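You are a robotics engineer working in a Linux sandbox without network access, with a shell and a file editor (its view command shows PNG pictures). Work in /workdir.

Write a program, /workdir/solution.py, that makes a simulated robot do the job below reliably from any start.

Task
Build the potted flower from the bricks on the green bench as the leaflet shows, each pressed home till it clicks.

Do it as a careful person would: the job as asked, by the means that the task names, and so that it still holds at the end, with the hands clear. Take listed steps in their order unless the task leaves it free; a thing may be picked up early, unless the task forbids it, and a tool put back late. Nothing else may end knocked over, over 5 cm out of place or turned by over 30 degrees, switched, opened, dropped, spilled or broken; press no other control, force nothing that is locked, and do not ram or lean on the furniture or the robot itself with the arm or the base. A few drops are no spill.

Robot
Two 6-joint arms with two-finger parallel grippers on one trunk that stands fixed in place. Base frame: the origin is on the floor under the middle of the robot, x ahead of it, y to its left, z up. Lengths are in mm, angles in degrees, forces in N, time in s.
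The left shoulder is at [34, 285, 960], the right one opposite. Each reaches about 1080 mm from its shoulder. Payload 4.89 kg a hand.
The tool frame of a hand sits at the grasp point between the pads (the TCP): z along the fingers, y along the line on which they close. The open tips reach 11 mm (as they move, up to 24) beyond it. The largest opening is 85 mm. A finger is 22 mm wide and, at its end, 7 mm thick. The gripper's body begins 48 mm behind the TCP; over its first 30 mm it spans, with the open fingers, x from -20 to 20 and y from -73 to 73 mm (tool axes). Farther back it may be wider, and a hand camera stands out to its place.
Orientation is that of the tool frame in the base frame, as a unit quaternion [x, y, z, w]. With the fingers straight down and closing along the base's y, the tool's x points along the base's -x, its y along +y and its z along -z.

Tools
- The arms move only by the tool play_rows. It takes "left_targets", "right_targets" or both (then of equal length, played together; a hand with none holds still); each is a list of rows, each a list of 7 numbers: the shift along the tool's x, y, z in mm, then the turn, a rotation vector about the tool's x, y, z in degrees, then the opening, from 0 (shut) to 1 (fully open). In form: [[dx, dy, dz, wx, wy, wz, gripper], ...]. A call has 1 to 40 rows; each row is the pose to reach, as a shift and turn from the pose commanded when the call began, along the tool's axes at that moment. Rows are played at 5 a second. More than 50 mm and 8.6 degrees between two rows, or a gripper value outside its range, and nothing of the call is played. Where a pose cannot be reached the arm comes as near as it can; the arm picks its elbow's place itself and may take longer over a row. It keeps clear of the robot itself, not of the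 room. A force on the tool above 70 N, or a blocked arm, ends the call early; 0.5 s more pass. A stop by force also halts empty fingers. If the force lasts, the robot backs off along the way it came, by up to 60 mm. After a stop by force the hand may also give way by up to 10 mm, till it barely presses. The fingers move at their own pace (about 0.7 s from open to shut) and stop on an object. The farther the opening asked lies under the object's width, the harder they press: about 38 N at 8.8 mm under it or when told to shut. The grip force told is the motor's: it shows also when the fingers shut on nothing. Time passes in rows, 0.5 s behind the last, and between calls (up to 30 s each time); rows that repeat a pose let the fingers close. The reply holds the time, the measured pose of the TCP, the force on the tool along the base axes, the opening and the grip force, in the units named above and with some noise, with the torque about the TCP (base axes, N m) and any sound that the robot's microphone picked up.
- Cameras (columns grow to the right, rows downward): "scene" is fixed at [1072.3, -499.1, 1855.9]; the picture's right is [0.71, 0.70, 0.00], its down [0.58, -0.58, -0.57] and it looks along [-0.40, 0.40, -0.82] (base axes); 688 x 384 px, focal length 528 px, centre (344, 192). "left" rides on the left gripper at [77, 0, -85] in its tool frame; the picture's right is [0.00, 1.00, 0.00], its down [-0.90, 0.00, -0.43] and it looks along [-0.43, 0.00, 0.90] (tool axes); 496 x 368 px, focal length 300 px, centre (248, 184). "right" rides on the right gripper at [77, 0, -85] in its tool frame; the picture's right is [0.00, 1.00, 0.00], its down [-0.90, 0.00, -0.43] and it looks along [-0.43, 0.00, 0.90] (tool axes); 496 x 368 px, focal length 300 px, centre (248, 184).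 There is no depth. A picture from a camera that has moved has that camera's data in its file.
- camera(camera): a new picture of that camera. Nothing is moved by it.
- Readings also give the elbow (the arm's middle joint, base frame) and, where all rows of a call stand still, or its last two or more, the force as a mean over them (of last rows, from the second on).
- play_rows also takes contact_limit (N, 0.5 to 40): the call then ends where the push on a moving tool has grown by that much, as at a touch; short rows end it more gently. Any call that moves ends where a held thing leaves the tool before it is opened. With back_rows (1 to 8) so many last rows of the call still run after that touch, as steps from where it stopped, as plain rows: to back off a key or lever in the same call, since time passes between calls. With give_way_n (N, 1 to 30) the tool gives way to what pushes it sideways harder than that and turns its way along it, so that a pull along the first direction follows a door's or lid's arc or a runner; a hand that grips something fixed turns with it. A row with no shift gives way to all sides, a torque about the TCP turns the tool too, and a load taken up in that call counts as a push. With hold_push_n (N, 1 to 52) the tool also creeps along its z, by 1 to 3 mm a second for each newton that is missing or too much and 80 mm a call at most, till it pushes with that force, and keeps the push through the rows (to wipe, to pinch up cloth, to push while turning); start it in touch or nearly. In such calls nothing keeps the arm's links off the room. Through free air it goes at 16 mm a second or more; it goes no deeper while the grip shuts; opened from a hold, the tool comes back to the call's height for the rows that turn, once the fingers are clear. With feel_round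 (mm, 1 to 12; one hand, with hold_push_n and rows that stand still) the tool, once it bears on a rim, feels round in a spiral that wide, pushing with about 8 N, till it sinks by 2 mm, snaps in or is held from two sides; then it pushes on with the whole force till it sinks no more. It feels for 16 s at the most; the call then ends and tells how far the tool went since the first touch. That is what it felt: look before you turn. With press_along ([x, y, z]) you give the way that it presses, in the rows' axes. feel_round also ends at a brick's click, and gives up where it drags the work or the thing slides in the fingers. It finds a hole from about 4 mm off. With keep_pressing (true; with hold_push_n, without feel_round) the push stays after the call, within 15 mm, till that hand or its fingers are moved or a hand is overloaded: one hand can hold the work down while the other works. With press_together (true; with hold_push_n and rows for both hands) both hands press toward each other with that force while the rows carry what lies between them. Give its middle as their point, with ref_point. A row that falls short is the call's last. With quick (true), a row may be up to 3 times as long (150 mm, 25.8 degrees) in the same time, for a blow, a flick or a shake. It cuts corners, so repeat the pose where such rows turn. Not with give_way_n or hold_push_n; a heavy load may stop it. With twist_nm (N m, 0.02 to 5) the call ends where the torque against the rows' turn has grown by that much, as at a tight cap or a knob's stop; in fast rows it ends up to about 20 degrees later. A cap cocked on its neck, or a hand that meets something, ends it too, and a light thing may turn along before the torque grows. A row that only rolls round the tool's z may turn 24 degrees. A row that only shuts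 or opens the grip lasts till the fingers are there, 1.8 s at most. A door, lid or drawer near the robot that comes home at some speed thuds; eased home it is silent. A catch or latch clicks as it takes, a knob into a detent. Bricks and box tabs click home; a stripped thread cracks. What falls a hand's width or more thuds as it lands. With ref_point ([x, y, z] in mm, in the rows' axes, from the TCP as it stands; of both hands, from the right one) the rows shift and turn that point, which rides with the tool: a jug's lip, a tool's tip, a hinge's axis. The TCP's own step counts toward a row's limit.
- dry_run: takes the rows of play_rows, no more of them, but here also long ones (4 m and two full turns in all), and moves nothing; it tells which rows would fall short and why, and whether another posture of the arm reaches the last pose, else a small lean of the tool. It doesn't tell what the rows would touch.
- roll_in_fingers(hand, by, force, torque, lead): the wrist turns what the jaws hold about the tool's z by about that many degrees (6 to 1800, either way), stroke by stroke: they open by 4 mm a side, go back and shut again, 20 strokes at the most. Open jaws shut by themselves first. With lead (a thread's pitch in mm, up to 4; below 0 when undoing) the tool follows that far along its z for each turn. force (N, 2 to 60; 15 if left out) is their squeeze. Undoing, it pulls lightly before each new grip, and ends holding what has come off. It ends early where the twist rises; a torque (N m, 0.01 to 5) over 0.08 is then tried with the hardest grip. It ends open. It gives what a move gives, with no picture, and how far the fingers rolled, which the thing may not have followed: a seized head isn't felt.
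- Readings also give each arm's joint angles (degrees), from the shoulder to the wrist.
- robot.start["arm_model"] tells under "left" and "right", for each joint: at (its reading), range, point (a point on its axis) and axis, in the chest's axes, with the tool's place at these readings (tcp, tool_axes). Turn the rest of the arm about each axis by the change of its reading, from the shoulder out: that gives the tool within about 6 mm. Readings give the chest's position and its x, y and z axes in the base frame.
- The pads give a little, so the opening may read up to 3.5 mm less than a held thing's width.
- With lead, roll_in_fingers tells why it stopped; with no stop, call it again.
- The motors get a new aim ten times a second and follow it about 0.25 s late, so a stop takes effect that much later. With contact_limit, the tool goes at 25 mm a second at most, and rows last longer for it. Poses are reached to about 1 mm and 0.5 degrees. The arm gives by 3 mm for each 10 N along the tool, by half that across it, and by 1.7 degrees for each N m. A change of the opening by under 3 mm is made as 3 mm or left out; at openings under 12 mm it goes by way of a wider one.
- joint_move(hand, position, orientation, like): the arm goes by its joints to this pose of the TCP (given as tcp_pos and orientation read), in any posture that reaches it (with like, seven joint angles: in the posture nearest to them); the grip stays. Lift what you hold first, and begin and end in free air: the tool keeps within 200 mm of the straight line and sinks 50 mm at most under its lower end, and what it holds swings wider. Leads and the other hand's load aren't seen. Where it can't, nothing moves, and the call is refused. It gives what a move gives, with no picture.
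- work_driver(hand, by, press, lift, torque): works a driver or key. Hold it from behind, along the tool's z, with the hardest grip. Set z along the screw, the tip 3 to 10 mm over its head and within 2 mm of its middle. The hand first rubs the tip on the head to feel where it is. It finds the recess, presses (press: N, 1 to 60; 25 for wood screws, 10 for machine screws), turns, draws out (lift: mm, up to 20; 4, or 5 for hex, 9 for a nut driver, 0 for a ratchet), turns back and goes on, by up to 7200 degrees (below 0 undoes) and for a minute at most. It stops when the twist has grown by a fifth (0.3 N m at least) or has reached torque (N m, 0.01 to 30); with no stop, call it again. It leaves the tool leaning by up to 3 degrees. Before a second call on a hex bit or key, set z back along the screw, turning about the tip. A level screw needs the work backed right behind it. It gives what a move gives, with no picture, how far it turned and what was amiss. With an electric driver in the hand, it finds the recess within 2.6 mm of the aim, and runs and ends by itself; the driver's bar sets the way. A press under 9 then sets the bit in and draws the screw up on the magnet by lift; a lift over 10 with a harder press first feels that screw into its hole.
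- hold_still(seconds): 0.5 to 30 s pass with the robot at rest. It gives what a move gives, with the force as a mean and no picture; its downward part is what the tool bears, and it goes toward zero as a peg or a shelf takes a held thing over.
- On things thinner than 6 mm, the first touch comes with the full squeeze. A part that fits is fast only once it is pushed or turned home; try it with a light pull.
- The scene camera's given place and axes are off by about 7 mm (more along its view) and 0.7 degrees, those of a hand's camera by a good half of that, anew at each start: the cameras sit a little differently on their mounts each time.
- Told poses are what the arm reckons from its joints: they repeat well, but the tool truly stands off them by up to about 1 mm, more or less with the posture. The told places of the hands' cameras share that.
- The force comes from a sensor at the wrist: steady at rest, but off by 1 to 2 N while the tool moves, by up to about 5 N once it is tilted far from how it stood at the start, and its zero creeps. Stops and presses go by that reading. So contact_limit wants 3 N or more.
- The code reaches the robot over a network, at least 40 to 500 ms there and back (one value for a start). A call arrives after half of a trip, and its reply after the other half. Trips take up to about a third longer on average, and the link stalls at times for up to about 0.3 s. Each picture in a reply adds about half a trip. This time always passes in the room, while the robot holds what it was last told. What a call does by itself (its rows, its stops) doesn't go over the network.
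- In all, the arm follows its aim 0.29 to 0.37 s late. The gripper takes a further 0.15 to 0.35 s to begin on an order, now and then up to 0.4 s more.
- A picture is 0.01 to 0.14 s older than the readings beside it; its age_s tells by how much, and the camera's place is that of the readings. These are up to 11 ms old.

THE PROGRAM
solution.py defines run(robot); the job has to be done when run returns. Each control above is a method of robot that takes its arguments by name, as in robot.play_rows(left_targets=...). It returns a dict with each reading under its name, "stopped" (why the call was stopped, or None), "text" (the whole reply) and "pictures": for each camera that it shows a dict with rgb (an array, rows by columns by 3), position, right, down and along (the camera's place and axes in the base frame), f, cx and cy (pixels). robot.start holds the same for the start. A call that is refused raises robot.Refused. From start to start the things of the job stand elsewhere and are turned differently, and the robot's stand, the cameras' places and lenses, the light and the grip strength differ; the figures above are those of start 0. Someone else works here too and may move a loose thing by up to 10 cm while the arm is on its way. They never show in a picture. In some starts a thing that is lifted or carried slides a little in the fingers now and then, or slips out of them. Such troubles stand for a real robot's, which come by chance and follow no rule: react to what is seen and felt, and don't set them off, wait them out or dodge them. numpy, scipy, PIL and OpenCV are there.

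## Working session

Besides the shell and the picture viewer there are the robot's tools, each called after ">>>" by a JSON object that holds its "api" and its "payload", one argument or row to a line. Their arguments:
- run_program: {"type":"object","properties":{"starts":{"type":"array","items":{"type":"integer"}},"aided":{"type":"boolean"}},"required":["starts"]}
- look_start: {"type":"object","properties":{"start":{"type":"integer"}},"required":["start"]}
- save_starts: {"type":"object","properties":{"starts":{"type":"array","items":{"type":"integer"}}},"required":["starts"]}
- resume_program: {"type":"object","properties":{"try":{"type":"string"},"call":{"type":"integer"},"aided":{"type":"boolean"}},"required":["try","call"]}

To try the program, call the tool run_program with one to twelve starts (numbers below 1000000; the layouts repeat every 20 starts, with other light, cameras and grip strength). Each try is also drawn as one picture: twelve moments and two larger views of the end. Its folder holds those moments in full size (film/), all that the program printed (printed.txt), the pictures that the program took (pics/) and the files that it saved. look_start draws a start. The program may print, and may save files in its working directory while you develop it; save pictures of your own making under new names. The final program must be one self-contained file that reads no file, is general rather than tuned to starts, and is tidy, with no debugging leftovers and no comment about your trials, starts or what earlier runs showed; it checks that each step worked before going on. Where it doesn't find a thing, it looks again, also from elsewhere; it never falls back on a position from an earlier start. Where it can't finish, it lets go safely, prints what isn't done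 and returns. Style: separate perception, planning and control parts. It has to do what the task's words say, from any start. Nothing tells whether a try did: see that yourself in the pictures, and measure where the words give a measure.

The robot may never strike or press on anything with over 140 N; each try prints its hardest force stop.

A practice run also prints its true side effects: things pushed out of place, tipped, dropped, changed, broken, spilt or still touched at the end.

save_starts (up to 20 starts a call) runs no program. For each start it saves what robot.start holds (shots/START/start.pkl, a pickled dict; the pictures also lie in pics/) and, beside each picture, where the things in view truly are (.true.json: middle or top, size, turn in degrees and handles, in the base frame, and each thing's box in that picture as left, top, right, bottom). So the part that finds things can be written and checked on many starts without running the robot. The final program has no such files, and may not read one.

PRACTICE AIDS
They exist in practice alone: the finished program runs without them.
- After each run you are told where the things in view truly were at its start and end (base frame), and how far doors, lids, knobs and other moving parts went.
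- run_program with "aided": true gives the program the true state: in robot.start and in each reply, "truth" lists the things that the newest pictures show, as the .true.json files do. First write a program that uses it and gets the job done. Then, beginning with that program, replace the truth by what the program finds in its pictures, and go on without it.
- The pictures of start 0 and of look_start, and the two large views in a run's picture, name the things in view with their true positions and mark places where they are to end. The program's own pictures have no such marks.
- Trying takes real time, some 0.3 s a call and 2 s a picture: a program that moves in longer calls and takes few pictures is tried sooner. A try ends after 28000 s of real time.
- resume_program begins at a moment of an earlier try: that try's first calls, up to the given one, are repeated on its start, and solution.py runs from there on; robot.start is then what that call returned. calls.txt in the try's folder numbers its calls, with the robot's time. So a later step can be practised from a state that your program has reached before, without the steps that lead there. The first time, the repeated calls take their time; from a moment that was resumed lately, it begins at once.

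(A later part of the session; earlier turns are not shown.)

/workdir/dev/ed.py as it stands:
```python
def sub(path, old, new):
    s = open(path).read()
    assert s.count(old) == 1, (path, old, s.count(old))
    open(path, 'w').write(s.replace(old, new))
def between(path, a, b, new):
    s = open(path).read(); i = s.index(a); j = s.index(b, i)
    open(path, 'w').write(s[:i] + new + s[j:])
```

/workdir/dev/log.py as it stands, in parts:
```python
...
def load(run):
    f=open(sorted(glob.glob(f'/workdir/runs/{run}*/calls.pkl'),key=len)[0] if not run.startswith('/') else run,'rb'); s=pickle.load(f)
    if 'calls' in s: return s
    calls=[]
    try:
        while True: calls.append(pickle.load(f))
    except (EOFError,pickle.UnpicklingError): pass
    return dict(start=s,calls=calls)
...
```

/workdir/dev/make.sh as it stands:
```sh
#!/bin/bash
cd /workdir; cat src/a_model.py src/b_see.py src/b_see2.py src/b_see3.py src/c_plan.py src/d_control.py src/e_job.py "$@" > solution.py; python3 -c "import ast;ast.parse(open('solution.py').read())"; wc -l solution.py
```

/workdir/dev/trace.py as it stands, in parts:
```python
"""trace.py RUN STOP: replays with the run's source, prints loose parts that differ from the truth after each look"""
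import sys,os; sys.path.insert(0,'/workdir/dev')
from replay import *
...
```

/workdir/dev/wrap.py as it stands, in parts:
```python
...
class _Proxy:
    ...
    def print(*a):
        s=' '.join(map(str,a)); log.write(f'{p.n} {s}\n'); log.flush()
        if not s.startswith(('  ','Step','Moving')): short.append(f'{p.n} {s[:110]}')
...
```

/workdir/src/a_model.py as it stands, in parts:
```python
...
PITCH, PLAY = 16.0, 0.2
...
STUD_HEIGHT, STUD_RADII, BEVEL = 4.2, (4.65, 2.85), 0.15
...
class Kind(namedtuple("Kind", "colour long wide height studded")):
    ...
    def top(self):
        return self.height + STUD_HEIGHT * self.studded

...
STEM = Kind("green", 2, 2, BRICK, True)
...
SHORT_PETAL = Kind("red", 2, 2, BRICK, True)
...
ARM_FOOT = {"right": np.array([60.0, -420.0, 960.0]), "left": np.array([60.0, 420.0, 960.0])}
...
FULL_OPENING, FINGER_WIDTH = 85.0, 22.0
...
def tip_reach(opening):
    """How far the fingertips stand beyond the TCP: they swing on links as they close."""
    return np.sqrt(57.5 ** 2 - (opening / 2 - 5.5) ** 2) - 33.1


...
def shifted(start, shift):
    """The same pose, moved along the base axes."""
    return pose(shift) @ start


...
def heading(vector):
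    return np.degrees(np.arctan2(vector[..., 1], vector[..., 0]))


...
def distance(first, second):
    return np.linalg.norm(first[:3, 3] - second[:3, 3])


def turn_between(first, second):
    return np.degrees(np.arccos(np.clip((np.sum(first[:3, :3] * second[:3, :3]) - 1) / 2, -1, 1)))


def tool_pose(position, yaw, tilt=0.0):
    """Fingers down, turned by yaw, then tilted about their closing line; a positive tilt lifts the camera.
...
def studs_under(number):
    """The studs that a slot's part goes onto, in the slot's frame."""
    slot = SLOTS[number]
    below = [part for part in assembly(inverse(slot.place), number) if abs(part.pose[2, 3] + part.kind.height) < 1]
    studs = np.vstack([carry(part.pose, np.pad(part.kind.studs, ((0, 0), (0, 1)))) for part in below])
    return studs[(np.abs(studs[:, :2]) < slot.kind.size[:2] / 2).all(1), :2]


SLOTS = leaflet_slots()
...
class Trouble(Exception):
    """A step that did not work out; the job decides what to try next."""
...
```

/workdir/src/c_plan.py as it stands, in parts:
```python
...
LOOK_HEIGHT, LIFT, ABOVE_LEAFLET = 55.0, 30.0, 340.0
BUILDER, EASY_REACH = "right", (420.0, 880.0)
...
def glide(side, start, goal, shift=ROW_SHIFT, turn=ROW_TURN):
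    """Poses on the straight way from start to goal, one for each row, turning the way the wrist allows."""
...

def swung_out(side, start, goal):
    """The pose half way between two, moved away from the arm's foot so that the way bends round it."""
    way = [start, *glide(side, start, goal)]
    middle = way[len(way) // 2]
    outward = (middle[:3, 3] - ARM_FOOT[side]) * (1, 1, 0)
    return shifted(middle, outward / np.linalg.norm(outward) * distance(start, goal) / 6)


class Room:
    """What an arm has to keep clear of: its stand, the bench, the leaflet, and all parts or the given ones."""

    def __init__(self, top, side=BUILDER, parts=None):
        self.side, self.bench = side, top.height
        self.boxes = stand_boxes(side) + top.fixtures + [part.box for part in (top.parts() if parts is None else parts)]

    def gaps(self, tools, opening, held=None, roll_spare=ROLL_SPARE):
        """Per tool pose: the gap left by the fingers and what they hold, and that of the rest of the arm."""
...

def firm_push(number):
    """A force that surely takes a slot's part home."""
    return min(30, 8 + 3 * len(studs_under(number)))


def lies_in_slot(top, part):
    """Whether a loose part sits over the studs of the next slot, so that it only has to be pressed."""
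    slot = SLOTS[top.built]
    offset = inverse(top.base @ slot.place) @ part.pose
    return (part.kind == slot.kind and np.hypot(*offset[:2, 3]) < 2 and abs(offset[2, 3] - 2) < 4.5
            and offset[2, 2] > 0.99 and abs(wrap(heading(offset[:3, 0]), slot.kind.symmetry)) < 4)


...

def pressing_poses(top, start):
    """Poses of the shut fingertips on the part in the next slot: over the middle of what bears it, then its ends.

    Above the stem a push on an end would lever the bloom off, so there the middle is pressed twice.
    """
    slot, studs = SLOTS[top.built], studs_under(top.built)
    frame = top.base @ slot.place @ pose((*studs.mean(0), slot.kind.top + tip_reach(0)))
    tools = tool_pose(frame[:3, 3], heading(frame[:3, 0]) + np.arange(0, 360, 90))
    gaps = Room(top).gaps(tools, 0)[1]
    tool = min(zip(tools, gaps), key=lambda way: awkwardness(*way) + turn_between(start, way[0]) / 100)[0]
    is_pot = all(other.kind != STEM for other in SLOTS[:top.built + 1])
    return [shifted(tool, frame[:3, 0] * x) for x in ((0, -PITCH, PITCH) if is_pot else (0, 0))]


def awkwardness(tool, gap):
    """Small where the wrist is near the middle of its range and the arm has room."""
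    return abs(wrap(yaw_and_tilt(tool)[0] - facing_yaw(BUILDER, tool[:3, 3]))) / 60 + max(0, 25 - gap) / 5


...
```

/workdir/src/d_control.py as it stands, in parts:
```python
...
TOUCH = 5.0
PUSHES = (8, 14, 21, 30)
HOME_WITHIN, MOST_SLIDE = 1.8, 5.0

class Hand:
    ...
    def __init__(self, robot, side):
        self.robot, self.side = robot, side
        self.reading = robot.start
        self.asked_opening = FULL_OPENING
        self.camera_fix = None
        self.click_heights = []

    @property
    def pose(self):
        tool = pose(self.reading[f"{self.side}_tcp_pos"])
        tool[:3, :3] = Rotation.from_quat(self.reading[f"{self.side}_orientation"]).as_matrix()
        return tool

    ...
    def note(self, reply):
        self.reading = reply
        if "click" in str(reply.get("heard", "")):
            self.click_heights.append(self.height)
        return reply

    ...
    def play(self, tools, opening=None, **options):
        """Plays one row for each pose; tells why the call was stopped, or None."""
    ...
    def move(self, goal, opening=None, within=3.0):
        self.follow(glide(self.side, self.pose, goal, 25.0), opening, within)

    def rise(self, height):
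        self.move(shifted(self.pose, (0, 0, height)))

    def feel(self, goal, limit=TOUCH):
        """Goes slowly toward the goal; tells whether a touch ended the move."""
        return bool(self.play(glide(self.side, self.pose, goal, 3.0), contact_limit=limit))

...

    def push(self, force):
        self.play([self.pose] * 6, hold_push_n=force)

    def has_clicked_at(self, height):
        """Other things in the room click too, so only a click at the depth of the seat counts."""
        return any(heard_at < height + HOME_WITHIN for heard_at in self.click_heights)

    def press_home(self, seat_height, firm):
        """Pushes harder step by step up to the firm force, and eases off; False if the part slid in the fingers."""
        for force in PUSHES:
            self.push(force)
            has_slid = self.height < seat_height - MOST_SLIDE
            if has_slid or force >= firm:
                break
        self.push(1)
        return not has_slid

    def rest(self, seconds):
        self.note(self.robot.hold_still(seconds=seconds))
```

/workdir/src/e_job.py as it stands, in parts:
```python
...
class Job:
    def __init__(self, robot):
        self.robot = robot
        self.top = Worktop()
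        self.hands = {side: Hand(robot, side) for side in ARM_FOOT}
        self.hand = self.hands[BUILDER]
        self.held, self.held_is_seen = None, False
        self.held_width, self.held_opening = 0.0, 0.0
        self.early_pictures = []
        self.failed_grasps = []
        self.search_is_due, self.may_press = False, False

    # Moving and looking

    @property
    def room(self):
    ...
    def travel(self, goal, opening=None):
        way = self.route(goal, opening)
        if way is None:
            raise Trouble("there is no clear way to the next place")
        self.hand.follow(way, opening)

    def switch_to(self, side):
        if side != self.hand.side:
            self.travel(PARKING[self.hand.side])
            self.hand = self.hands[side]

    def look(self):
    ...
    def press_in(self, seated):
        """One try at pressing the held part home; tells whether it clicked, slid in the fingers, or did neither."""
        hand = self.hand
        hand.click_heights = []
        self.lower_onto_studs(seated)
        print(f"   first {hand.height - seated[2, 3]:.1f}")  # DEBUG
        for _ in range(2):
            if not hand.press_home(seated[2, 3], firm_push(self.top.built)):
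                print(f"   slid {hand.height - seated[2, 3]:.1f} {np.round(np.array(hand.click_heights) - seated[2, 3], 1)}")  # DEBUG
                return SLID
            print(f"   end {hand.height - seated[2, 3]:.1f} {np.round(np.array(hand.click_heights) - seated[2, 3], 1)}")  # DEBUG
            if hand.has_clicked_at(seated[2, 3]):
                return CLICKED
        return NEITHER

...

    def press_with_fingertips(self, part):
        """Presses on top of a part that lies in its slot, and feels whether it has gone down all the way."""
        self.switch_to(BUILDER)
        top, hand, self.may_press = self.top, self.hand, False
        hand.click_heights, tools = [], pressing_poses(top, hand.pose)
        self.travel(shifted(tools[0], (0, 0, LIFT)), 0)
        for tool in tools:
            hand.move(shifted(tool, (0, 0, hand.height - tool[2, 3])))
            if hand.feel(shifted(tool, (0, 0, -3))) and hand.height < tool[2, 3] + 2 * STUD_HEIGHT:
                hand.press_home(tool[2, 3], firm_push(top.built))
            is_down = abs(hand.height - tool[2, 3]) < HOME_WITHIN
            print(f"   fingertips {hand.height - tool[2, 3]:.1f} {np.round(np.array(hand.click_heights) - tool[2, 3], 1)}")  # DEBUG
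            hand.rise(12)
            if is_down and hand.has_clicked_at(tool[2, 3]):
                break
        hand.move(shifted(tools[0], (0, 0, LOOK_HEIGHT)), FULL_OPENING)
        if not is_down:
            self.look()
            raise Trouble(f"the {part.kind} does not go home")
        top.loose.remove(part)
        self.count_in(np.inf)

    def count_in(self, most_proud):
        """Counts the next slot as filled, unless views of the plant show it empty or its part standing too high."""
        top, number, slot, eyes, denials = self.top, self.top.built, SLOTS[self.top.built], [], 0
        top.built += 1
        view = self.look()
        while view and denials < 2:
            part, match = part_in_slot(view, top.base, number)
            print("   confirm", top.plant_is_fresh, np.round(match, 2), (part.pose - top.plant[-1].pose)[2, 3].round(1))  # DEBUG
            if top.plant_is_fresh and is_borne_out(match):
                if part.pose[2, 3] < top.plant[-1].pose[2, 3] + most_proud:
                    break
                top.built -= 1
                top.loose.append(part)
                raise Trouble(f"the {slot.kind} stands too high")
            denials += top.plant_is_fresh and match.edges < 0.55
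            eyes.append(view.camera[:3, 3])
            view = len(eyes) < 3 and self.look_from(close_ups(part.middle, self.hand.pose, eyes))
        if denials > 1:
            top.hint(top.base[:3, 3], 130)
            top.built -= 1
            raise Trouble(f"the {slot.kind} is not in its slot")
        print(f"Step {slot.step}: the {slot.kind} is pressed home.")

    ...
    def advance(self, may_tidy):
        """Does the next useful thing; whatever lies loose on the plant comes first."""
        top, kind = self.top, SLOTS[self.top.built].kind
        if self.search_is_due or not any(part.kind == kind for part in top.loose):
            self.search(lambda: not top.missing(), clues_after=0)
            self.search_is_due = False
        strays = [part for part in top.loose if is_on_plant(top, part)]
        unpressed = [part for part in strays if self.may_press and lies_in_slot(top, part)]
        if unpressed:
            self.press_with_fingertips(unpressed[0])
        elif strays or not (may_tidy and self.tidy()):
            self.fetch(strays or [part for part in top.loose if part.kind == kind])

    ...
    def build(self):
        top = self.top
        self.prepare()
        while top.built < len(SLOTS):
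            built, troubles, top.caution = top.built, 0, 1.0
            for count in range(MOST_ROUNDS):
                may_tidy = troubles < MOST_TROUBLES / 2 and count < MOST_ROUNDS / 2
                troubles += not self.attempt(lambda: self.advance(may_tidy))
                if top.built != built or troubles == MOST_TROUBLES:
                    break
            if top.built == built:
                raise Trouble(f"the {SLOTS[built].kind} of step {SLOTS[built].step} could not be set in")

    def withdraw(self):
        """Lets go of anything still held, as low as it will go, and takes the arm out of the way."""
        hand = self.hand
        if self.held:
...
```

```bash
cd /workdir; cat > /tmp/e.py <<'E'
import sys; sys.path.insert(0,'/workdir/dev')
from ed import *
p='src/d_control.py'
sub(p,'''PUSHES = (8, 14, 21, 30)
''','''PUSHES, SPLAY = (8, 14, 21, 30), 0.04
''')
sub(p,'''        self.click_heights = []

''','''        self.click_heights, self.has_heard_pop = [], False

''')
sub(p,'''        self.reading = reply
        if "click" in str(reply.get("heard", "")):
            self.click_heights.append(self.height)
''','''        self.reading, heard = reply, str(reply.get("heard", ""))
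        self.has_heard_pop |= "pop" in heard
        if "click" in heard:
            self.click_heights.append(self.height)
''')
between(p,'''    def push(self, force):''','''    def has_clicked_at''','''    def push(self, force, before):
        """Changes the push. The arm splays outward under it, so the aim is drawn in by as much."""
        inward = -SPLAY * (force - before) * outward_at(self.side, self.pose)
        self.play([shifted(self.pose, inward)] * 6, hold_push_n=force)

''')
between(p,'''    def press_home(''','''    def rest(''','''    def press_home(self, seat_height, least, most):
        """Pushes harder step by step till it has clicked, and eases off; False if the part slid in the fingers."""
        for before, force in pairwise((0, *PUSHES)):
            self.push(force, before)
            has_slid = self.height < seat_height - MOST_SLIDE
            if has_slid or force >= most or force >= least and self.has_clicked_at(seat_height):
                break
        self.push(1, force)
        return not has_slid

''')
p='src/c_plan.py'
between(p,'''def swung_out(''','''class Room:''','''def outward_at(side, tool):
    """The level direction from the arm's foot to the tool."""
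    way = (tool[:3, 3] - ARM_FOOT[side]) * (1, 1, 0)
    return way / np.linalg.norm(way)


def swung_out(side, start, goal):
    """The pose half way between two, moved away from the arm's foot so that the way bends round it."""
    way = [start, *glide(side, start, goal)]
    middle = way[len(way) // 2]
    return shifted(middle, outward_at(side, middle) * distance(start, goal) / 6)


''')
between(p,'''def firm_push(''','''def lies_in_slot''','''def push_range(number):
    """The least and the most force for a slot's part. One that juts out levers on the stem, so it gets what it needs."""
    firm = min(30, 8 + 3 * len(studs_under(number)))
    return 0 if SLOTS[number].kind == SHORT_PETAL else firm, firm


''')
between(p,'''def pressing_poses(''','''def awkwardness''','''def pressing_poses(top, number, start):
    """Poses of the shut fingertips on a slot's part: over the middle of what bears it, then over its ends.

    Above the stem a push on an end would lever the bloom off, so there the middle is pressed twice.
    """
    slot, studs = SLOTS[number], studs_under(number)
    frame = top.base @ slot.place @ pose((*studs.mean(0), slot.kind.top + tip_reach(0)))
    tools = tool_pose(frame[:3, 3], heading(frame[:3, 0]) + np.arange(0, 360, 90))
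    gaps = Room(top).gaps(tools, 0)[1]
    tool = min(zip(tools, gaps), key=lambda way: awkwardness(*way) + turn_between(start, way[0]) / 100)[0]
    is_pot = all(other.kind != STEM for other in SLOTS[:number + 1])
    return [shifted(tool, frame[:3, 0] * x) for x in ((0, -PITCH, PITCH) if is_pot else (0, 0))]


''')
p='src/e_job.py'
sub(p,"hand.press_home(seated[2, 3], firm_push(self.top.built))","hand.press_home(seated[2, 3], *push_range(self.top.built))")
between(p,'''    def press_with_fingertips(''','''    def count_in(''','''    def press_with_fingertips(self, number):
        """Presses on top of a slot's part, and feels whether it has gone down all the way."""
        self.switch_to(BUILDER)
        hand = self.hand
        hand.click_heights, tools = [], pressing_poses(self.top, number, hand.pose)
        self.travel(shifted(tools[0], (0, 0, LIFT)), 0)
        for tool in tools:
            hand.move(shifted(tool, (0, 0, hand.height - tool[2, 3])))
            if hand.feel(shifted(tool, (0, 0, -3))) and hand.height < tool[2, 3] + 2 * STUD_HEIGHT:
                hand.press_home(tool[2, 3], *push_range(number))
            is_down = abs(hand.height - tool[2, 3]) < HOME_WITHIN
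            print(f"   fingertips {hand.height - tool[2, 3]:.1f} {np.round(np.array(hand.click_heights) - tool[2, 3], 1)}")  # DEBUG
            hand.rise(12)
            if is_down and hand.has_clicked_at(tool[2, 3]):
                break
        hand.move(shifted(tools[0], (0, 0, LOOK_HEIGHT)), FULL_OPENING)
        if not is_down:
            self.look()
            raise Trouble(f"the {SLOTS[number].kind} does not go home")

''')
sub(p,'''            self.press_with_fingertips(unpressed[0])
''','''            self.may_press = False
            self.press_with_fingertips(top.built)
            top.loose.remove(unpressed[0])
            self.count_in(np.inf)
''')
sub(p,'''                raise Trouble(f"the {SLOTS[built].kind} of step {SLOTS[built].step} could not be set in")
''','''                raise Trouble(f"the {SLOTS[built].kind} of step {SLOTS[built].step} could not be set in")
        if self.hands[BUILDER].has_heard_pop:
            print("A joint may have sprung, so the flower gets a last press from the top.")
            self.press_with_fingertips(len(SLOTS) - 1)
''')
E
python3 /tmp/e.py; grep -n "firm_push" src/*; dev/make.sh dev/wrap.py
```

```text
2327 solution.py
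```

>>> {"api": "run_program", "payload": {
  "starts": [4,13,9,10,12,14],
  "aided": true
}}

```text
start 4: the program ran to its end; ended at 910 s after 449 calls; force stops 0; side effects: none; picture: runs/016_start4/film.png
truly, at the start (base frame, mm): blue base plate middle [501.0, 75.0, 745.0], turned 172.0 degrees; orange two-by-four brick middle [534.0, -38.0, 752.0], turned 165.0 degrees; orange two-by-four brick middle [316.0, -181.0, 752.0], turned -178.0 degrees; orange two-by-four brick middle [615.0, -143.0, 752.0], turned -5.0 degrees; orange two-by-four brick middle [333.0, -45.0, 752.0], turned -147.0 degrees; black two-by-four building plate middle [760.0, 84.0, 745.0], turned 151.0 degrees; black two-by-four building plate middle [628.0, 56.0, 745.0], turned 63.0 degrees; green two-by-two brick middle [636.0, -25.0, 752.0], turned 166.0 degrees; green two-by-six building plate middle [376.0, 61.0, 745.0], turned 62.0 degrees; green two-by-two brick middle [435.0, -29.0, 752.0], turned -151.0 degrees; red two-by-four brick middle [742.0, -16.0, 752.0], turned -123.0 degrees; yellow two-by-two brick middle [525.0, -145.0, 752.0], turned 55.0 degrees; red two-by-two brick middle [269.0, -109.0, 752.0], turned 9.0 degrees; red two-by-two brick middle [771.0, 186.0, 752.0], turned -109.0 degrees; red two-by-four brick middle [872.0, -1.0, 752.0], turned -9.0 degrees; white two-by-two building tile middle [880.0, 127.0, 743.0], turned -79.0 degrees
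truly, at the end (base frame, mm): blue base plate middle [501.0, 72.0, 745.0], turned 171.0 degrees; orange two-by-four brick middle [486.0, 75.0, 758.0], turned 81.0 degrees; orange two-by-four brick middle [504.0, 88.0, 777.0], turned 171.0 degrees; orange two-by-four brick middle [499.0, 56.0, 777.0], turned -9.0 degrees; orange two-by-four brick middle [517.0, 69.0, 758.0], turned -99.0 degrees; black two-by-four building plate middle [517.0, 69.0, 790.0], turned 81.0 degrees; black two-by-four building plate middle [486.0, 75.0, 790.0], turned -99.0 degrees; green two-by-two brick middle [502.0, 72.0, 829.0], turned 171.0 degrees; green two-by-six building plate middle [501.0, 72.0, 816.0], turned 81.0 degrees; green two-by-two brick middle [501.0, 72.0, 803.0], turned -99.0 degrees; red two-by-four brick middle [502.0, 72.0, 848.0], turned -99.0 degrees; yellow two-by-two brick middle [502.0, 72.0, 867.0], turned 80.0 degrees; red two-by-two brick middle [507.0, 104.0, 867.0], turned -9.0 degrees; red two-by-two brick middle [497.0, 40.0, 867.0], turned -100.0 degrees; red two-by-four brick middle [502.0, 72.0, 886.0], turned 81.0 degrees; white two-by-two building tile middle [502.0, 72.0, 897.0], turned -10.0 degrees
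214 Trouble: the black 2x4 plate is not as it was.
448 The potted flower is built.
2 notes, 449 calls, 75 pics, cpu 56s, real 846s, rss 210MB

start 13: the program ran to its end; ended at 923 s after 472 calls; force stops 0; side effects: none; picture: runs/016_start13/film.png
truly, at the start (base frame, mm): blue base plate middle [775.0, -50.0, 745.0], turned 12.0 degrees; orange two-by-four brick middle [836.0, 85.0, 752.0], turned 157.0 degrees; orange two-by-four brick middle [625.0, -169.0, 752.0], turned 20.0 degrees; orange two-by-four brick middle [837.0, -164.0, 752.0], turned -12.0 degrees; orange two-by-four brick middle [433.0, 148.0, 752.0], turned 82.0 degrees; black two-by-four building plate middle [1030.0, -165.0, 745.0], turned -161.0 degrees; black two-by-four building plate middle [585.0, -88.0, 745.0], turned 83.0 degrees; green two-by-two brick middle [649.0, 93.0, 752.0], turned 4.0 degrees; green two-by-six building plate middle [556.0, 71.0, 745.0], turned -52.0 degrees; green two-by-two brick middle [713.0, -152.0, 752.0], turned -28.0 degrees; red two-by-four brick middle [975.0, 120.0, 752.0], turned 178.0 degrees; yellow two-by-two brick middle [518.0, -205.0, 752.0], turned 100.0 degrees; red two-by-two brick middle [482.0, -123.0, 752.0], turned -40.0 degrees; red two-by-two brick middle [657.0, -8.0, 752.0], turned -42.0 degrees; red two-by-four brick middle [940.0, 32.0, 752.0], turned -175.0 degrees; white two-by-two building tile middle [709.0, 99.0, 743.0], turned 127.0 degrees
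truly, at the end (base frame, mm): blue base plate middle [776.0, -52.0, 745.0], turned 12.0 degrees; orange two-by-four brick middle [760.0, -55.0, 777.0], turned -78.0 degrees; orange two-by-four brick middle [779.0, -67.0, 758.0], turned 12.0 degrees; orange two-by-four brick middle [772.0, -36.0, 758.0], turned 12.0 degrees; orange two-by-four brick middle [791.0, -48.0, 777.0], turned 102.0 degrees; black two-by-four building plate middle [779.0, -68.0, 790.0], turned -168.0 degrees; green two-by-two brick middle [776.0, -52.0, 803.0], turned 12.0 degrees; green two-by-six building plate middle [776.0, -52.0, 816.0], turned -168.0 degrees; green two-by-two brick middle [776.0, -52.0, 829.0], turned -78.0 degrees; red two-by-four brick middle [776.0, -52.0, 848.0], turned -168.0 degrees; yellow two-by-two brick middle [776.0, -52.0, 867.0], turned 102.0 degrees; red two-by-two brick middle [808.0, -45.0, 867.0], turned -78.0 degrees; red two-by-two brick middle [745.0, -59.0, 867.0], turned -78.0 degrees; red two-by-four brick middle [776.0, -52.0, 886.0], turned -168.0 degrees; white two-by-two building tile middle [777.0, -52.0, 897.0], turned 102.0 degrees
470 The potted flower is built.
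1 notes, 472 calls, 75 pics, cpu 77s, real 894s, rss 207MB

start 9: the program ran to its end; ended at 994 s after 495 calls; force stops 0; side effects: none; picture: runs/016_start9/film.png
truly, at the start (base frame, mm): blue base plate middle [484.0, -6.0, 745.0], turned 92.0 degrees; orange two-by-four brick middle [771.0, 136.0, 752.0], turned 179.0 degrees; orange two-by-four brick middle [341.0, 200.0, 752.0], turned -31.0 degrees; orange two-by-four brick middle [767.0, 41.0, 752.0], turned 89.0 degrees; orange two-by-four brick middle [371.0, -22.0, 752.0], turned 167.0 degrees; black two-by-four building plate middle [677.0, 94.0, 745.0], turned -61.0 degrees; black two-by-four building plate middle [692.0, 4.0, 745.0], turned -14.0 degrees; green two-by-two brick middle [456.0, 105.0, 752.0], turned -121.0 degrees; green two-by-six building plate middle [357.0, 122.0, 745.0], turned -7.0 degrees; green two-by-two brick middle [788.0, -104.0, 752.0], turned 144.0 degrees; red two-by-four brick middle [864.0, -39.0, 752.0], turned -147.0 degrees; yellow two-by-two brick middle [660.0, -75.0, 752.0], turned -96.0 degrees; red two-by-two brick middle [292.0, -1.0, 752.0], turned -56.0 degrees; red two-by-two brick middle [539.0, 106.0, 752.0], turned 121.0 degrees; red two-by-four brick middle [887.0, 160.0, 752.0], turned -52.0 degrees; white two-by-two building tile middle [597.0, -107.0, 743.0], turned 74.0 degrees
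truly, at the end (base frame, mm): blue base plate middle [482.0, -6.0, 745.0], turned 91.0 degrees; orange two-by-four brick middle [483.0, -22.0, 758.0], turned -179.0 degrees; orange two-by-four brick middle [466.0, -6.0, 777.0], turned 91.0 degrees; black two-by-four building plate middle [483.0, -21.0, 790.0], turned 1.0 degrees; black two-by-four building plate middle [482.0, 11.0, 790.0], turned 1.0 degrees; green two-by-two brick middle [483.0, -5.0, 829.0], turned 92.0 degrees; red two-by-four brick middle [483.0, -5.0, 848.0], turned -178.0 degrees; yellow two-by-two brick middle [483.0, -5.0, 867.0], turned -88.0 degrees; red two-by-two brick middle [451.0, -6.0, 867.0], turned 92.0 degrees; red two-by-four brick middle [483.0, -5.0, 886.0], turned 2.0 degrees; white two-by-two building tile middle [483.0, -5.0, 897.0], turned 2.0 degrees
494 The potted flower is built.
1 notes, 495 calls, 76 pics, cpu 61s, real 959s, rss 207MB

start 10: the program ran to its end; ended at 884 s after 443 calls; force stops 0; side effects: none; picture: runs/016_start10/film.png
truly, at the start (base frame, mm): blue base plate middle [612.0, 130.0, 745.0], turned -1.0 degrees; orange two-by-four brick middle [856.0, -91.0, 752.0], turned -110.0 degrees; orange two-by-four brick middle [450.0, -69.0, 752.0], turned 90.0 degrees; orange two-by-four brick middle [913.0, 170.0, 752.0], turned -178.0 degrees; orange two-by-four brick middle [441.0, 143.0, 752.0], turned -78.0 degrees; black two-by-four building plate middle [734.0, -109.0, 745.0], turned -180.0 degrees; black two-by-four building plate middle [510.0, 54.0, 745.0], turned -102.0 degrees; green two-by-two brick middle [736.0, -42.0, 752.0], turned -152.0 degrees; green two-by-six building plate middle [597.0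, -59.0, 745.0], turned 128.0 degrees; green two-by-two brick middle [1006.0, 4.0, 752.0], turned 148.0 degrees; red two-by-four brick middle [712.0, 60.0, 752.0], turned 137.0 degrees; yellow two-by-two brick middle [504.0, 142.0, 752.0], turned -18.0 degrees; red two-by-two brick middle [512.0, -37.0, 752.0], turned -112.0 degrees; red two-by-two brick middle [671.0, -7.0, 752.0], turned 88.0 degrees; red two-by-four brick middle [1001.0, -129.0, 752.0], turned -22.0 degrees; white two-by-two building tile middle [842.0, 148.0, 743.0], turned -178.0 degrees
truly, at the end (base frame, mm): blue base plate middle [614.0, 130.0, 745.0], turned -1.0 degrees; orange two-by-four brick middle [615.0, 146.0, 777.0], turned -1.0 degrees; orange two-by-four brick middle [630.0, 130.0, 758.0], turned -91.0 degrees; orange two-by-four brick middle [614.0, 114.0, 777.0], turned 179.0 degrees; black two-by-four building plate middle [630.0, 130.0, 790.0], turned -91.0 degrees; green two-by-two brick middle [615.0, 130.0, 829.0], turned 179.0 degrees; green two-by-six building plate middle [614.0, 130.0, 816.0], turned -91.0 degrees; green two-by-two brick middle [614.0, 130.0, 803.0], turned 179.0 degrees; red two-by-four brick middle [615.0, 130.0, 886.0], turned 89.0 degrees; yellow two-by-two brick middle [615.0, 130.0, 867.0], turned -1.0 degrees; red two-by-two brick middle [614.0, 98.0, 867.0], turned -91.0 degrees; red two-by-two brick middle [615.0, 162.0, 867.0], turned 179.0 degrees; red two-by-four brick middle [615.0, 130.0, 848.0], turned 89.0 degrees; white two-by-two building tile middle [615.0, 131.0, 897.0], turned -91.0 degrees
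442 The potted flower is built.
1 notes, 443 calls, 78 pics, cpu 71s, real 841s, rss 207MB

start 12: the program ran to its end; ended at 1130 s after 663 calls; force stops 0; side effects: none; picture: runs/016_start12/film.png
truly, at the start (base frame, mm): blue base plate middle [500.0, 46.0, 745.0], turned -53.0 degrees; orange two-by-four brick middle [536.0, -98.0, 752.0], turned -160.0 degrees; orange two-by-four brick middle [348.0, 83.0, 752.0], turned -21.0 degrees; orange two-by-four brick middle [889.0, 171.0, 752.0], turned -100.0 degrees; orange two-by-four brick middle [319.0, 2.0, 752.0], turned -178.0 degrees; black two-by-four building plate middle [866.0, 62.0, 745.0], turned -57.0 degrees; black two-by-four building plate middle [574.0, 167.0, 745.0], turned 78.0 degrees; green two-by-two brick middle [394.0, -37.0, 752.0], turned -9.0 degrees; green two-by-six building plate middle [614.0, -69.0, 745.0], turned -95.0 degrees; green two-by-two brick middle [842.0, -156.0, 752.0], turned 75.0 degrees; red two-by-four brick middle [661.0, 64.0, 752.0], turned 36.0 degrees; yellow two-by-two brick middle [427.0, -127.0, 752.0], turned 34.0 degrees; red two-by-two brick middle [536.0, -155.0, 752.0], turned -178.0 degrees; red two-by-two brick middle [712.0, 155.0, 752.0], turned -85.0 degrees; red two-by-four brick middle [717.0, -122.0, 752.0], turned -154.0 degrees; white two-by-two building tile middle [799.0, 112.0, 743.0], turned 60.0 degrees
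truly, at the end (base frame, mm): blue base plate middle [500.0, 45.0, 745.0], turned -54.0 degrees; orange two-by-four brick middle [509.0, 32.0, 758.0], turned -144.0 degrees; orange two-by-four brick middle [490.0, 58.0, 758.0], turned 36.0 degrees; orange two-by-four brick middle [513.0, 54.0, 777.0], turned -54.0 degrees; orange two-by-four brick middle [487.0, 35.0, 777.0], turned 126.0 degrees; black two-by-four building plate middle [509.0, 32.0, 790.0], turned 36.0 degrees; black two-by-four building plate middle [490.0, 58.0, 790.0], turned 36.0 degrees; green two-by-six building plate middle [500.0, 45.0, 816.0], turned -144.0 degrees; red two-by-four brick middle [501.0, 45.0, 886.0], turned 36.0 degrees; red two-by-two brick middle [475.0, 26.0, 867.0], turned -144.0 degrees; red two-by-two brick middle [526.0, 64.0, 867.0], turned -54.0 degrees; white two-by-two building tile middle [501.0, 45.0, 897.0], turned 36.0 degrees
573 Trouble: the white 2x2 tile does not find the studs.
662 The potted flower is built.
2 notes, 663 calls, 113 pics, cpu 67s, real 1379s, rss 207MB

start 14: the program ran to its end; ended at 709 s after 384 calls; force stops 0; side effects: none; picture: runs/016_start14/film.png
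truly, at the start (base frame, mm): blue base plate middle [566.0, -83.0, 745.0], turned 93.0 degrees; orange two-by-four brick middle [882.0, 76.0, 752.0], turned -176.0 degrees; orange two-by-four brick middle [412.0, -132.0, 752.0], turned 141.0 degrees; orange two-by-four brick middle [734.0, -199.0, 752.0], turned 14.0 degrees; orange two-by-four brick middle [504.0, -206.0, 752.0], turned 158.0 degrees; black two-by-four building plate middle [776.0, -76.0, 745.0], turned -17.0 degrees; black two-by-four building plate middle [316.0, -69.0, 745.0], turned 114.0 degrees; green two-by-two brick middle [340.0, -195.0, 752.0], turned 114.0 degrees; green two-by-six building plate middle [404.0, 13.0, 745.0], turned 4.0 degrees; green two-by-two brick middle [531.0, 49.0, 752.0], turned -64.0 degrees; red two-by-four brick middle [889.0, -103.0, 752.0], turned 103.0 degrees; yellow two-by-two brick middle [595.0, 39.0, 752.0], turned 5.0 degrees; red two-by-two brick middle [331.0, 81.0, 752.0], turned -106.0 degrees; red two-by-two brick middle [688.0, -63.0, 752.0], turned 54.0 degrees; red two-by-four brick middle [700.0, 38.0, 752.0], turned 111.0 degrees; white two-by-two building tile middle [838.0, -190.0, 743.0], turned -104.0 degrees
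truly, at the end (base frame, mm): blue base plate middle [568.0, -83.0, 745.0], turned 92.0 degrees; orange two-by-four brick middle [552.0, -84.0, 777.0], turned -88.0 degrees; orange two-by-four brick middle [567.0, -67.0, 758.0], turned -178.0 degrees; orange two-by-four brick middle [569.0, -99.0, 758.0], turned 2.0 degrees; orange two-by-four brick middle [584.0, -83.0, 777.0], turned 92.0 degrees; black two-by-four building plate middle [567.0, -67.0, 790.0], turned 2.0 degrees; black two-by-four building plate middle [569.0, -99.0, 790.0], turned -178.0 degrees; green two-by-two brick middle [568.0, -83.0, 803.0], turned 92.0 degrees; green two-by-six building plate middle [568.0, -83.0, 816.0], turned 2.0 degrees; green two-by-two brick middle [568.0, -83.0, 829.0], turned -88.0 degrees; red two-by-four brick middle [569.0, -83.0, 886.0], turned 2.0 degrees; yellow two-by-two brick middle [569.0, -83.0, 867.0], turned 2.0 degrees; red two-by-two brick middle [537.0, -85.0, 867.0], turned -178.0 degrees; red two-by-two brick middle [601.0, -82.0, 867.0], turned 2.0 degrees; red two-by-four brick middle [568.0, -83.0, 848.0], turned 2.0 degrees; white two-by-two building tile middle [569.0, -83.0, 897.0], turned -88.0 degrees
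382 The potted flower is built.
1 notes, 384 calls, 60 pics, cpu 57s, real 725s, rss 208MB
```

```bash
cd /workdir; cat > dev/audit.py <<'E'
import sys; sys.path.insert(0,'/workdir/dev')
from log import load,line
import glob,collections,numpy as np,re
for run in sorted(r for a in sys.argv[1:] for r in glob.glob(f'/workdir/runs/{a}*')):
    name=run.split('/')[-1]; L=load(name); row=[]; s=''; sounds=[]
    for i,c in enumerate(L['calls']):
        h=str(c[2].get('heard'))
        if 'pop' in h or 'thud' in h: sounds.append((i,h))
        if c[1].get('hold_push_n')==1 and L['calls'][i-1][1].get('hold_push_n'):
            r=L['calls'][i-1][2]; f=np.array(r['right_contact_force'])-np.array(c[2]['right_contact_force']); o=np.array(r['right_tcp_pos'][:2])-(60,-420); o/=np.linalg.norm(o)
            row.append(round(f[:2]@o))
        if c[0]=='camera' and c[2].get('truth'):
            T=c[2]['truth']; b=[t for t in T if 'base' in t['name']]
            if b:
                on=[t for t in T if np.hypot(t['centre'][0]-b[0]['centre'][0],t['centre'][1]-b[0]['centre'][1])<45]
                s=''.join(str(min(9,t['tilt'])) for t in sorted(on,key=lambda t:t['centre'][2]))
    log=open(run+'/log.txt').read()
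    print(name,'lat',' '.join(map(str,row)),'tilt',s,sounds,'noclick',len(re.findall(r'end \S+ \[\]',log)),'tips',log.count('fingertips'),'slid',log.count('   slid'),'moves',log.count('Moving'),'!!!' in log and 'LEANT' or '','CRASH' in log and 'CRASH' or '')
E
python3 dev/audit.py 016; sed -n '/Step 10/,$p' runs/016_start12/log.txt; grep -h -B3 -A3 "\[\]" runs/016_start{4,9,10,13,14}/log.txt
```

```text
016_start10 lat -6 -5 -7 -6 -1 -3 -3 -3 -2 -3 -1 -2 -2 -3 -2 -2 1 -2 -1 tilt 0000000000000000 [] noclick 4 tips 0 slid 0 moves 4  
016_start12 lat -4 -5 -2 -1 -2 -4 -4 -4 -4 -3 -2 -2 -4 -6 -1 -4 -3 -3 -1 -3 1 -4 -2 -1 -1 -1 -2 -4 -3 -1 -2 -3 -4 -2 0 0 -1 -1 -2 -1 -2 tilt 0000000001111111 [] noclick 26 tips 1 slid 0 moves 3  
016_start13 lat -4 -5 -4 -5 -2 -3 -6 -4 -3 -4 -5 -6 -3 -2 0 -3 -2 -3 2 -2 -2 tilt 0000000000111101 [] noclick 0 tips 6 slid 2 moves 5  
016_start14 lat -4 -6 -6 -1 -5 -1 -4 -2 -5 -2 -3 -2 -1 -2 -4 -1 -3 -2 tilt 0000000000111111 [] noclick 1 tips 2 slid 2 moves 1  
016_start4 lat -4 -2 -5 -1 -4 -4 -6 -4 -4 -6 -6 -1 -2 -2 -1 -3 -2 0 0 -2 tilt 0000000000001001 [] noclick 2 tips 4 slid 1 moves 3  
016_start9 lat -3 -4 -5 -5 -6 -2 -2 -6 -2 0 -4 -5 -4 -3 -5 -1 -6 -2 -4 -1 -1 -2 -2 -1 -2 -1 -2 -2 tilt 00000000000000 [] noclick 7 tips 7 slid 2 moves 2  
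452 Step 10: the red 2x4 brick is pressed home.
466    first 3.7
470    end 3.7 []
474    end 3.7 []
477    stick [0.72 0.76 0.52]
485    first 4.1
489    end 4.1 []
493    end 4.1 []
496    stick [0.73 0.75 0.49]
504    first 4.2
508    end 4.2 []
512    end 4.2 []
515    stick [0.74 0.74 0.42]
523    first 3.7
527    end 3.6 []
531    end 3.6 []
534    stick [0.73 0.75 0.43]
542    first 3.9
546    end 3.9 []
550    end 3.9 []
553    stick [0.63 0.63 0.29]
561    first 4.0
565    end 3.8 []
569    end 3.8 []
572    stick [0.72 0.76 0.44]
573 Trouble: the white 2x2 tile does not find the studs.
578    stick [0.74 0.74 0.5 ]
598    first 3.9
602    end 3.6 []
606    end 3.6 []
609    stick [0.72 0.75 0.52]
617    first 4.0
621    end 3.9 []
625    end 3.9 []
628    stick [0.71 0.74 0.42]
636    first 4.3
640    end 4.1 []
644    end 4.1 []
647    stick [0.72 0.73 0.44]
655    first 2.9
659    end -0.3 [-0.5]
662    confirm True [1. 1. 1. 0.] 1.7
662 Step 11: the white 2x2 tile is pressed home.
662 The potted flower is built.
161 Step 3: the orange 2x4 brick is pressed home.
177    first 3.6
182    slid -10.0 [-10.1]
193    fingertips 0.3 []
201    fingertips 1.2 []
209    fingertips 0.1 []
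212    confirm True [0.89 1.   1.   0.87] 0.1
212 Step 4: the black 2x4 plate is pressed home.
214 Trouble: the black 2x4 plate is not as it was.
236    first 3.6
241    end -2.8 []
246    end -2.4 []
249    stick [0.82 0.33 0.81]
261    fingertips 0.2 [0.]
264    confirm True [0.83 1.   1.   0.9 ] 0.2
--
48 Moving the red 2x4 brick to where it is easier to take.
48    2.0 right (-30, 0, 0, 0) [885. 159. 750.] [ 0. -0.  1.] [685. 175. 762.] [ 47. -30.]
75    first 4.7
80    end 2.9 []
85    end 1.7 []
88    stick [0.88 0.89 0.32]
96    first 4.8
101    end 0.8 []
106    end 0.7 []
109    stick [0.89 0.31 0.84]
121    fingertips -0.1 [-0.1]
124    confirm True [0.95 0.84 1.   0.91] 1.3
--
145    confirm True [0.93 1.   1.   0.94] 0.6
145 Step 2: the orange 2x4 brick is pressed home.
158    first 4.5
163    end 1.8 []
168    end -2.3 [-2.5]
171    confirm True [0.89 0.79 1.   0.94] 1.4
171 Step 3: the orange 2x4 brick is pressed home.
--
193 Step 3: the orange 2x4 brick is pressed home.
209    first 2.8
214    slid -5.1 [-5.3]
225    fingertips -0.2 []
233    fingertips -0.1 []
241    fingertips 0.0 []
244    confirm True [0.78 1.   1.   0.77] -0.4
244 Step 4: the black 2x4 plate is pressed home.
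259    first 2.8
264    slid -8.2 [-0.9]
275    fingertips -0.2 []
283    fingertips -0.2 []
291    fingertips -0.2 []
294    confirm True [0.77 1.   1.   0.77] -0.6
294 Step 4: the black 2x4 plate is pressed home.
308    first 3.2
--
376    confirm True [0.93 0.75 1.   0.9 ] 0.6
376 Step 8: the red 2x4 brick is pressed home.
389    first 4.2
393    end 4.1 []
397    end 4.1 []
400    stick [0.76 0.77 0.34]
408    first 3.2
412    end 0.1 [0.1]
--
241    confirm True [0.94 1.   1.   0.92] 0.5
241 Step 5: the green 2x2 brick is pressed home.
257    first 4.9
261    end 4.7 []
265    end 4.7 []
268    stick [0.87 0.79 0.34]
276    first 3.3
280    end 0.5 [0.3]
283    confirm True [0.96 1.   1.   0.95] 0.3
283 Step 6: the green 2x6 plate is pressed home.
296    first 4.0
300    end 3.9 []
304    end 3.9 []
307    stick [0.83 0.83 0.34]
315    first 2.9
319    end -0.2 [-0.2]
--
189 Step 3: the orange 2x4 brick is pressed home.
203    first 3.1
208    slid -7.4 [-7.7]
219    fingertips 0.0 []
227    fingertips 0.0 []
235    fingertips 0.1 []
238    confirm True [0.86 1.   1.   0.83] 0.3
238 Step 4: the black 2x4 plate is pressed home.
254    first 3.6
259    slid -9.2 [-9.2]
270    fingertips -0.1 []
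278    fingertips 0.1 []
286    fingertips 0.1 []
289    confirm True [0.82 1.   1.   0.86] 0.2
289 Step 4: the black 2x4 plate is pressed home.
303    first 3.0
--
82    confirm True [0.97 1.   1.   0.96] 0.2
82 Step 2: the orange 2x4 brick is pressed home.
96    first 3.7
101    end -1.1 []
106    end -1.6 [-2.1]
109    confirm True [0.89 0.71 1.   0.93] 0.8
109 Step 3: the orange 2x4 brick is pressed home.
--
130    confirm True [0.95 1.   1.   0.97] 0.3
130 Step 3: the orange 2x4 brick is pressed home.
144    first 3.3
149    slid -9.1 []
160    fingertips 0.2 [-0.1]
163    confirm True [0.86 1.   1.   0.89] -0.4
163 Step 4: the black 2x4 plate is pressed home.
179    first 3.6
184    slid -7.9 []
195    fingertips 0.2 [0.]
198    confirm True [0.86 1.   1.   0.87] -0.1
198 Step 4: the black 2x4 plate is pressed home.
```

```bash
cd /workdir; python3 dev/audit.py 015 012; python3 dev/log.py 016_start12 453 504;  python3 dev/log.py 016_start12 648 662
```

```text
012_start0 lat -6 -7 -9 -6 -6 -6 -5 -6 -5 -5 -5 -5 -3 1 -7 -3 tilt 0000000001111111 [] noclick 1 tips 0 slid 0 moves 1  
012_start1 lat -5 -6 -9 -6 -6 -8 -5 -2 -8 -2 -8 -3 -9 -3 -2 -2 -4 -3 -1 -4 -1 tilt 0000000000111011 [] noclick 6 tips 6 slid 0 moves 6  
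012_start13 lat -7 -7 -6 -6 -6 0 -10 -6 -6 -5 -5 -4 -2 -2 tilt 00000000010000 [] noclick 0 tips 1 slid 0 moves 4  
012_start19 lat  tilt 001 [] noclick 0 tips 0 slid 0 moves 6  
012_start2 lat -8 -7 -6 -10 -8 -8 -6 -5 -4 -6 -2 -1 -4 -3 -2 -4 -3 tilt 0000000001100001 [] noclick 2 tips 1 slid 0 moves 7  
012_start5 lat -8 -6 -6 -6 -6 -6 -5 -6 -6 -5 -9 -5 -5 -1 -4 -2 -4 -4 tilt 0000000000011100 [] noclick 2 tips 1 slid 0 moves 5  
015_start13 lat -5 -7 -6 -5 -6 0 -7 -7 -3 -6 -5 -4 -4 -1 -4 -2 tilt 00000000010001 [] noclick 0 tips 3 slid 1 moves 3  
015_start3 lat -5 -6 -5 -5 -5 -5 -5 -3 -2 -5 -6 -6 -5 -2 -4 0 -4 -1 tilt 0000000000000000 [] noclick 3 tips 0 slid 0 moves 5  
015_start4 lat  tilt 0 [] noclick 0 tips 0 slid 0 moves 0  
015_start6 lat -6 -4 -6 -7 -6 -6 -5 -3 -6 -4 -5 -2 -2 -4 -4 0 -6 -4 -2 tilt 0000000111111111 [] noclick 4 tips 1 slid 0 moves 5  
015_start7 lat -5 -5 -8 -6 -8 -6 -5 -5 -4 -5 -5 -1 -2 -3 -3 1 -7 -4 -2 -2 -4 tilt 0000000000111111 [] noclick 6 tips 0 slid 0 moves 2  
015_start8 lat -7 -5 -8 -4 -4 -4 -5 -8 -7 -5 -8 -4 -4 -4 -5 -7 -7 -5 -5 -4 -4 -8 -2 -5 -5 -5 -4 -5 -5 -4 0 -4 -2 tilt 0000000000000000 [] noclick 18 tips 1 slid 0 moves 3  
453 camera right
454 t809 play r n5 g44  p[797.8 111.6 788.6] (60, 0) F[-0.5  0.   0.5] w43.7  
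455 t810 play r n3 g44  p[798.6 113.  788.8] (60, 0) F[-0.6  0.6  0.6] w43.7  
456 t813 play r n12 g44 {'contact_limit': 5.0} p[798.3 113.  761.7] (60, 0) F[-0.4  0.5  1.3] w43.7  stopped in row 12 (right hand): the force on the tool changed by as mu
457 t814 play r n3 g44  p[798.2 112.8 763.8] (60, 0) F[-0.4  0.3  0.5] w43.7  
458 t816 play r n3 g0  p[798.3 112.8 763.9] (60, 0) F[-0.1  0.4  0.6] w31.5  
459 t818 play r n5 g0  p[798.8 112.2 794.2] (60, 0) F[-0.8 -0.2  0.4] w31.5  
460 t822 play r n15 g0  p[499.   43.4 948.5] (36, 0) F[-0.1  0.4  0.3] w31.5  
461 camera right
462 t824 play r n3 g0  p[498.5  42.  948.3] (36, 0) F[-0.6  0.2  0.6] w31.5  
463 t827 play r n10 g0 {'contact_limit': 5.0} p[498.4  43.3 923.6] (36, 1) F[-0.4  0.2  0.3] w31.5  
464 t828 play r n3 g0  p[498.2  43.2 923.7] (37, 0) F[-0.5  0.1  0.7] w31.5  
465 t829 play r n4 g0 {'contact_limit': 4} p[498.2  43.4 921.8] (36, 0) F[-0.7  0.   1.1] w31.5  stopped in row 4 (right hand): the force on the tool changed by as muc
466 t831 play r n6 g0 {'hold_push_n': 8} p[498.2  43.5 921.7] (36, 0) F[-1.9 -1.2  9.2] w31.5  
467 t833 play r n6 g0 {'hold_push_n': 14} p[498.1  43.5 921.7] (36, 0) F[-0.5 -1.1 13.1] w31.5  
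468 t835 play r n6 g0 {'hold_push_n': 21} p[498.2  43.6 921.6] (36, 0) F[-1.5 -1.5 21.5] w31.5  
469 t837 play r n6 g0 {'hold_push_n': 1} p[498.3  43.6 921.8] (36, 0) F[-0.4  0.   0.4] w31.5  
470 t839 play r n6 g0 {'hold_push_n': 8} p[498.2  43.6 921.7] (36, 0) F[ 0.9 -0.4  8.4] w31.5  
471 t840 play r n6 g0 {'hold_push_n': 14} p[498.2  43.7 921.6] (36, 0) F[ 0.1 -0.9 14.9] w31.5  
472 t842 play r n6 g0 {'hold_push_n': 21} p[498.3  43.5 921.6] (36, 0) F[-1.4  0.1 21.4] w31.5  
473 t844 play r n6 g0 {'hold_push_n': 1} p[498.3  43.7 921.8] (36, 0) F[0.  0.2 0.7] w31.5  
474 camera right
475 t846 play r n3 g0  p[498.   43.4 928.1] (36, 0) F[-0.4 -0.1  0.1] w31.5  
476 camera right
477 t848 play r n3 g0  p[498.3  42.9 948.2] (36, 0) F[-0.5  0.3  0. ] w31.5  
478 t849 play r n3 g0  p[498.3  42.9 948.2] (36, 0) F[-0.5  0.3  0.1] w31.5  
479 camera right
480 t851 play r n3 g0  p[498.9  43.7 947.2] (36, 0) F[-0.5 -0.1  0.5] w31.5  
481 t853 play r n9 g0 {'contact_limit': 5.0} p[498.1  43.1 923.3] (36, 0) F[-0.2  0.3  0.7] w31.5  
482 t855 play r n3 g0  p[498.9  43.6 923.3] (36, 0) F[-0.4  0.4  1.1] w31.5  
483 t856 play r n3 g0  p[498.1  43.1 924.3] (37, 0) F[-0.2  0.   0.3] w31.5  
484 t857 play r n4 g0 {'contact_limit': 4} p[498.3  43.4 921.8] (36, 0) F[-0.6  0.2  1.7] w31.5  stopped in row 4 (right hand): the force on the tool changed by as muc
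485 t859 play r n6 g0 {'hold_push_n': 8} p[498.3  43.5 921.7] (36, 0) F[-1.5 -0.8  7.5] w31.5  
486 t861 play r n6 g0 {'hold_push_n': 14} p[498.1  43.5 921.7] (36, 0) F[-0.6 -1.  13.5] w31.5  
487 t863 play r n6 g0 {'hold_push_n': 21} p[498.2  43.3 921.6] (36, 0) F[-2.1  0.1 19.7] w31.5  
488 t865 play r n6 g0 {'hold_push_n': 1} p[498.3  43.5 921.8] (36, 0) F[-0.7  0.6  0.7] w31.5  
489 t867 play r n6 g0 {'hold_push_n': 8} p[498.5  43.7 921.7] (36, 0) F[-2.1 -0.7  9.1] w31.5  
490 t869 play r n6 g0 {'hold_push_n': 14} p[498.5  43.8 921.6] (36, 0) F[-2.4 -1.4 13.8] w31.5  
491 t870 play r n6 g0 {'hold_push_n': 21} p[498.2  43.5 921.5] (36, 0) F[-1.9  0.2 21.7] w31.5  
492 t872 play r n6 g0 {'hold_push_n': 1} p[498.4  43.6 921.8] (36, 0) F[-0.5  0.5  1. ] w31.5  
493 camera right
494 t874 play r n3 g0  p[498.2  43.4 928.8] (36, 0) F[-0.6  0.3  0.2] w31.5  
495 camera right
496 t876 play r n3 g0  p[498.4  43.7 947.3] (36, 0) F[-0.5  0.2  0.6] w31.5  
497 t877 play r n3 g0  p[498.8  42.8 947.3] (36, 0) F[-0.2  0.3  0.6] w31.5  
498 camera right
499 t879 play r n3 g0  p[497.7  42.5 947.4] (36, 0) F[-0.6  0.2  0.4] w31.5  
500 t882 play r n9 g0 {'contact_limit': 5.0} p[498.6  42.8 923.5] (36, 0) F[-0.1  0.2  0.5] w31.5  
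501 t883 play r n3 g0  p[497.6  42.5 923.5] (36, 0) F[-0.6  0.1  0.8] w31.5  
502 t884 play r n3 g0  p[497.6  42.5 923.5] (36, 0) F[-0.7  0.1  1. ] w31.5  
503 t885 play r n4 g0 {'contact_limit': 4} p[497.7  42.9 921.8] (36, 0) F[-0.3  0.2  1.2] w31.5  stopped in row 4 (right hand): the force on the tool changed by as muc
648 t1103 play r n3 g0  p[499.8  44.1 947. ] (36, 0) F[-0.5  0.1  0.3] w31.5  
649 camera right
650 t1105 play r n3 g0  p[500.6  45.6 947.4] (36, 1) F[0.1 0.8 0.3] w31.5  
651 t1108 play r n10 g0 {'contact_limit': 5.0} p[501.6  45.3 923.3] (36, 0) F[-0.3  0.4  0.5] w31.5  
652 t1109 play r n3 g0  p[501.6  45.3 923.5] (36, 0) F[-0.1  0.2  0.4] w31.5  
653 t1111 play r n3 g0  p[500.4  45.4 923.1] (36, 0) F[-0.2  0.5  0.6] w31.5  
654 t1112 play r n4 g0 {'contact_limit': 4} p[501.   45.8 920.3] (36, 1) F[-0.5  0.2  0.9] w31.5  stopped in row 4 (right hand): the force on the tool changed by as muc
655 t1114 play r n6 g0 {'hold_push_n': 8} p[501.2  45.5 920.2] (36, 0) F[-1.8  1.3  7.2] w31.5  
656 t1116 play r n6 g0 {'hold_push_n': 14} p[501.   45.6 919.6] (36, 0) F[-2.  -1.3 13.7] w31.5  
657 t1118 play r n6 g0 {'hold_push_n': 21} p[500.8  45.4 916.9] (36, 0) F[-1.8  0.1 22.4] w31.5 click 
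658 t1120 play r n6 g0 {'hold_push_n': 1} p[501.1  45.7 917.1] (36, 0) F[0.1 0.4 1.1] w31.5  
659 t1121 play r n3 g44  p[501.1  45.8 917.1] (36, 0) F[-0.2  0.4  1. ] w44.1  
660 t1123 play r n6 g44  p[501.5  44.7 972.7] (36, 0) F[-0.3  0.6  0.3] w44.1  
661 camera right
```

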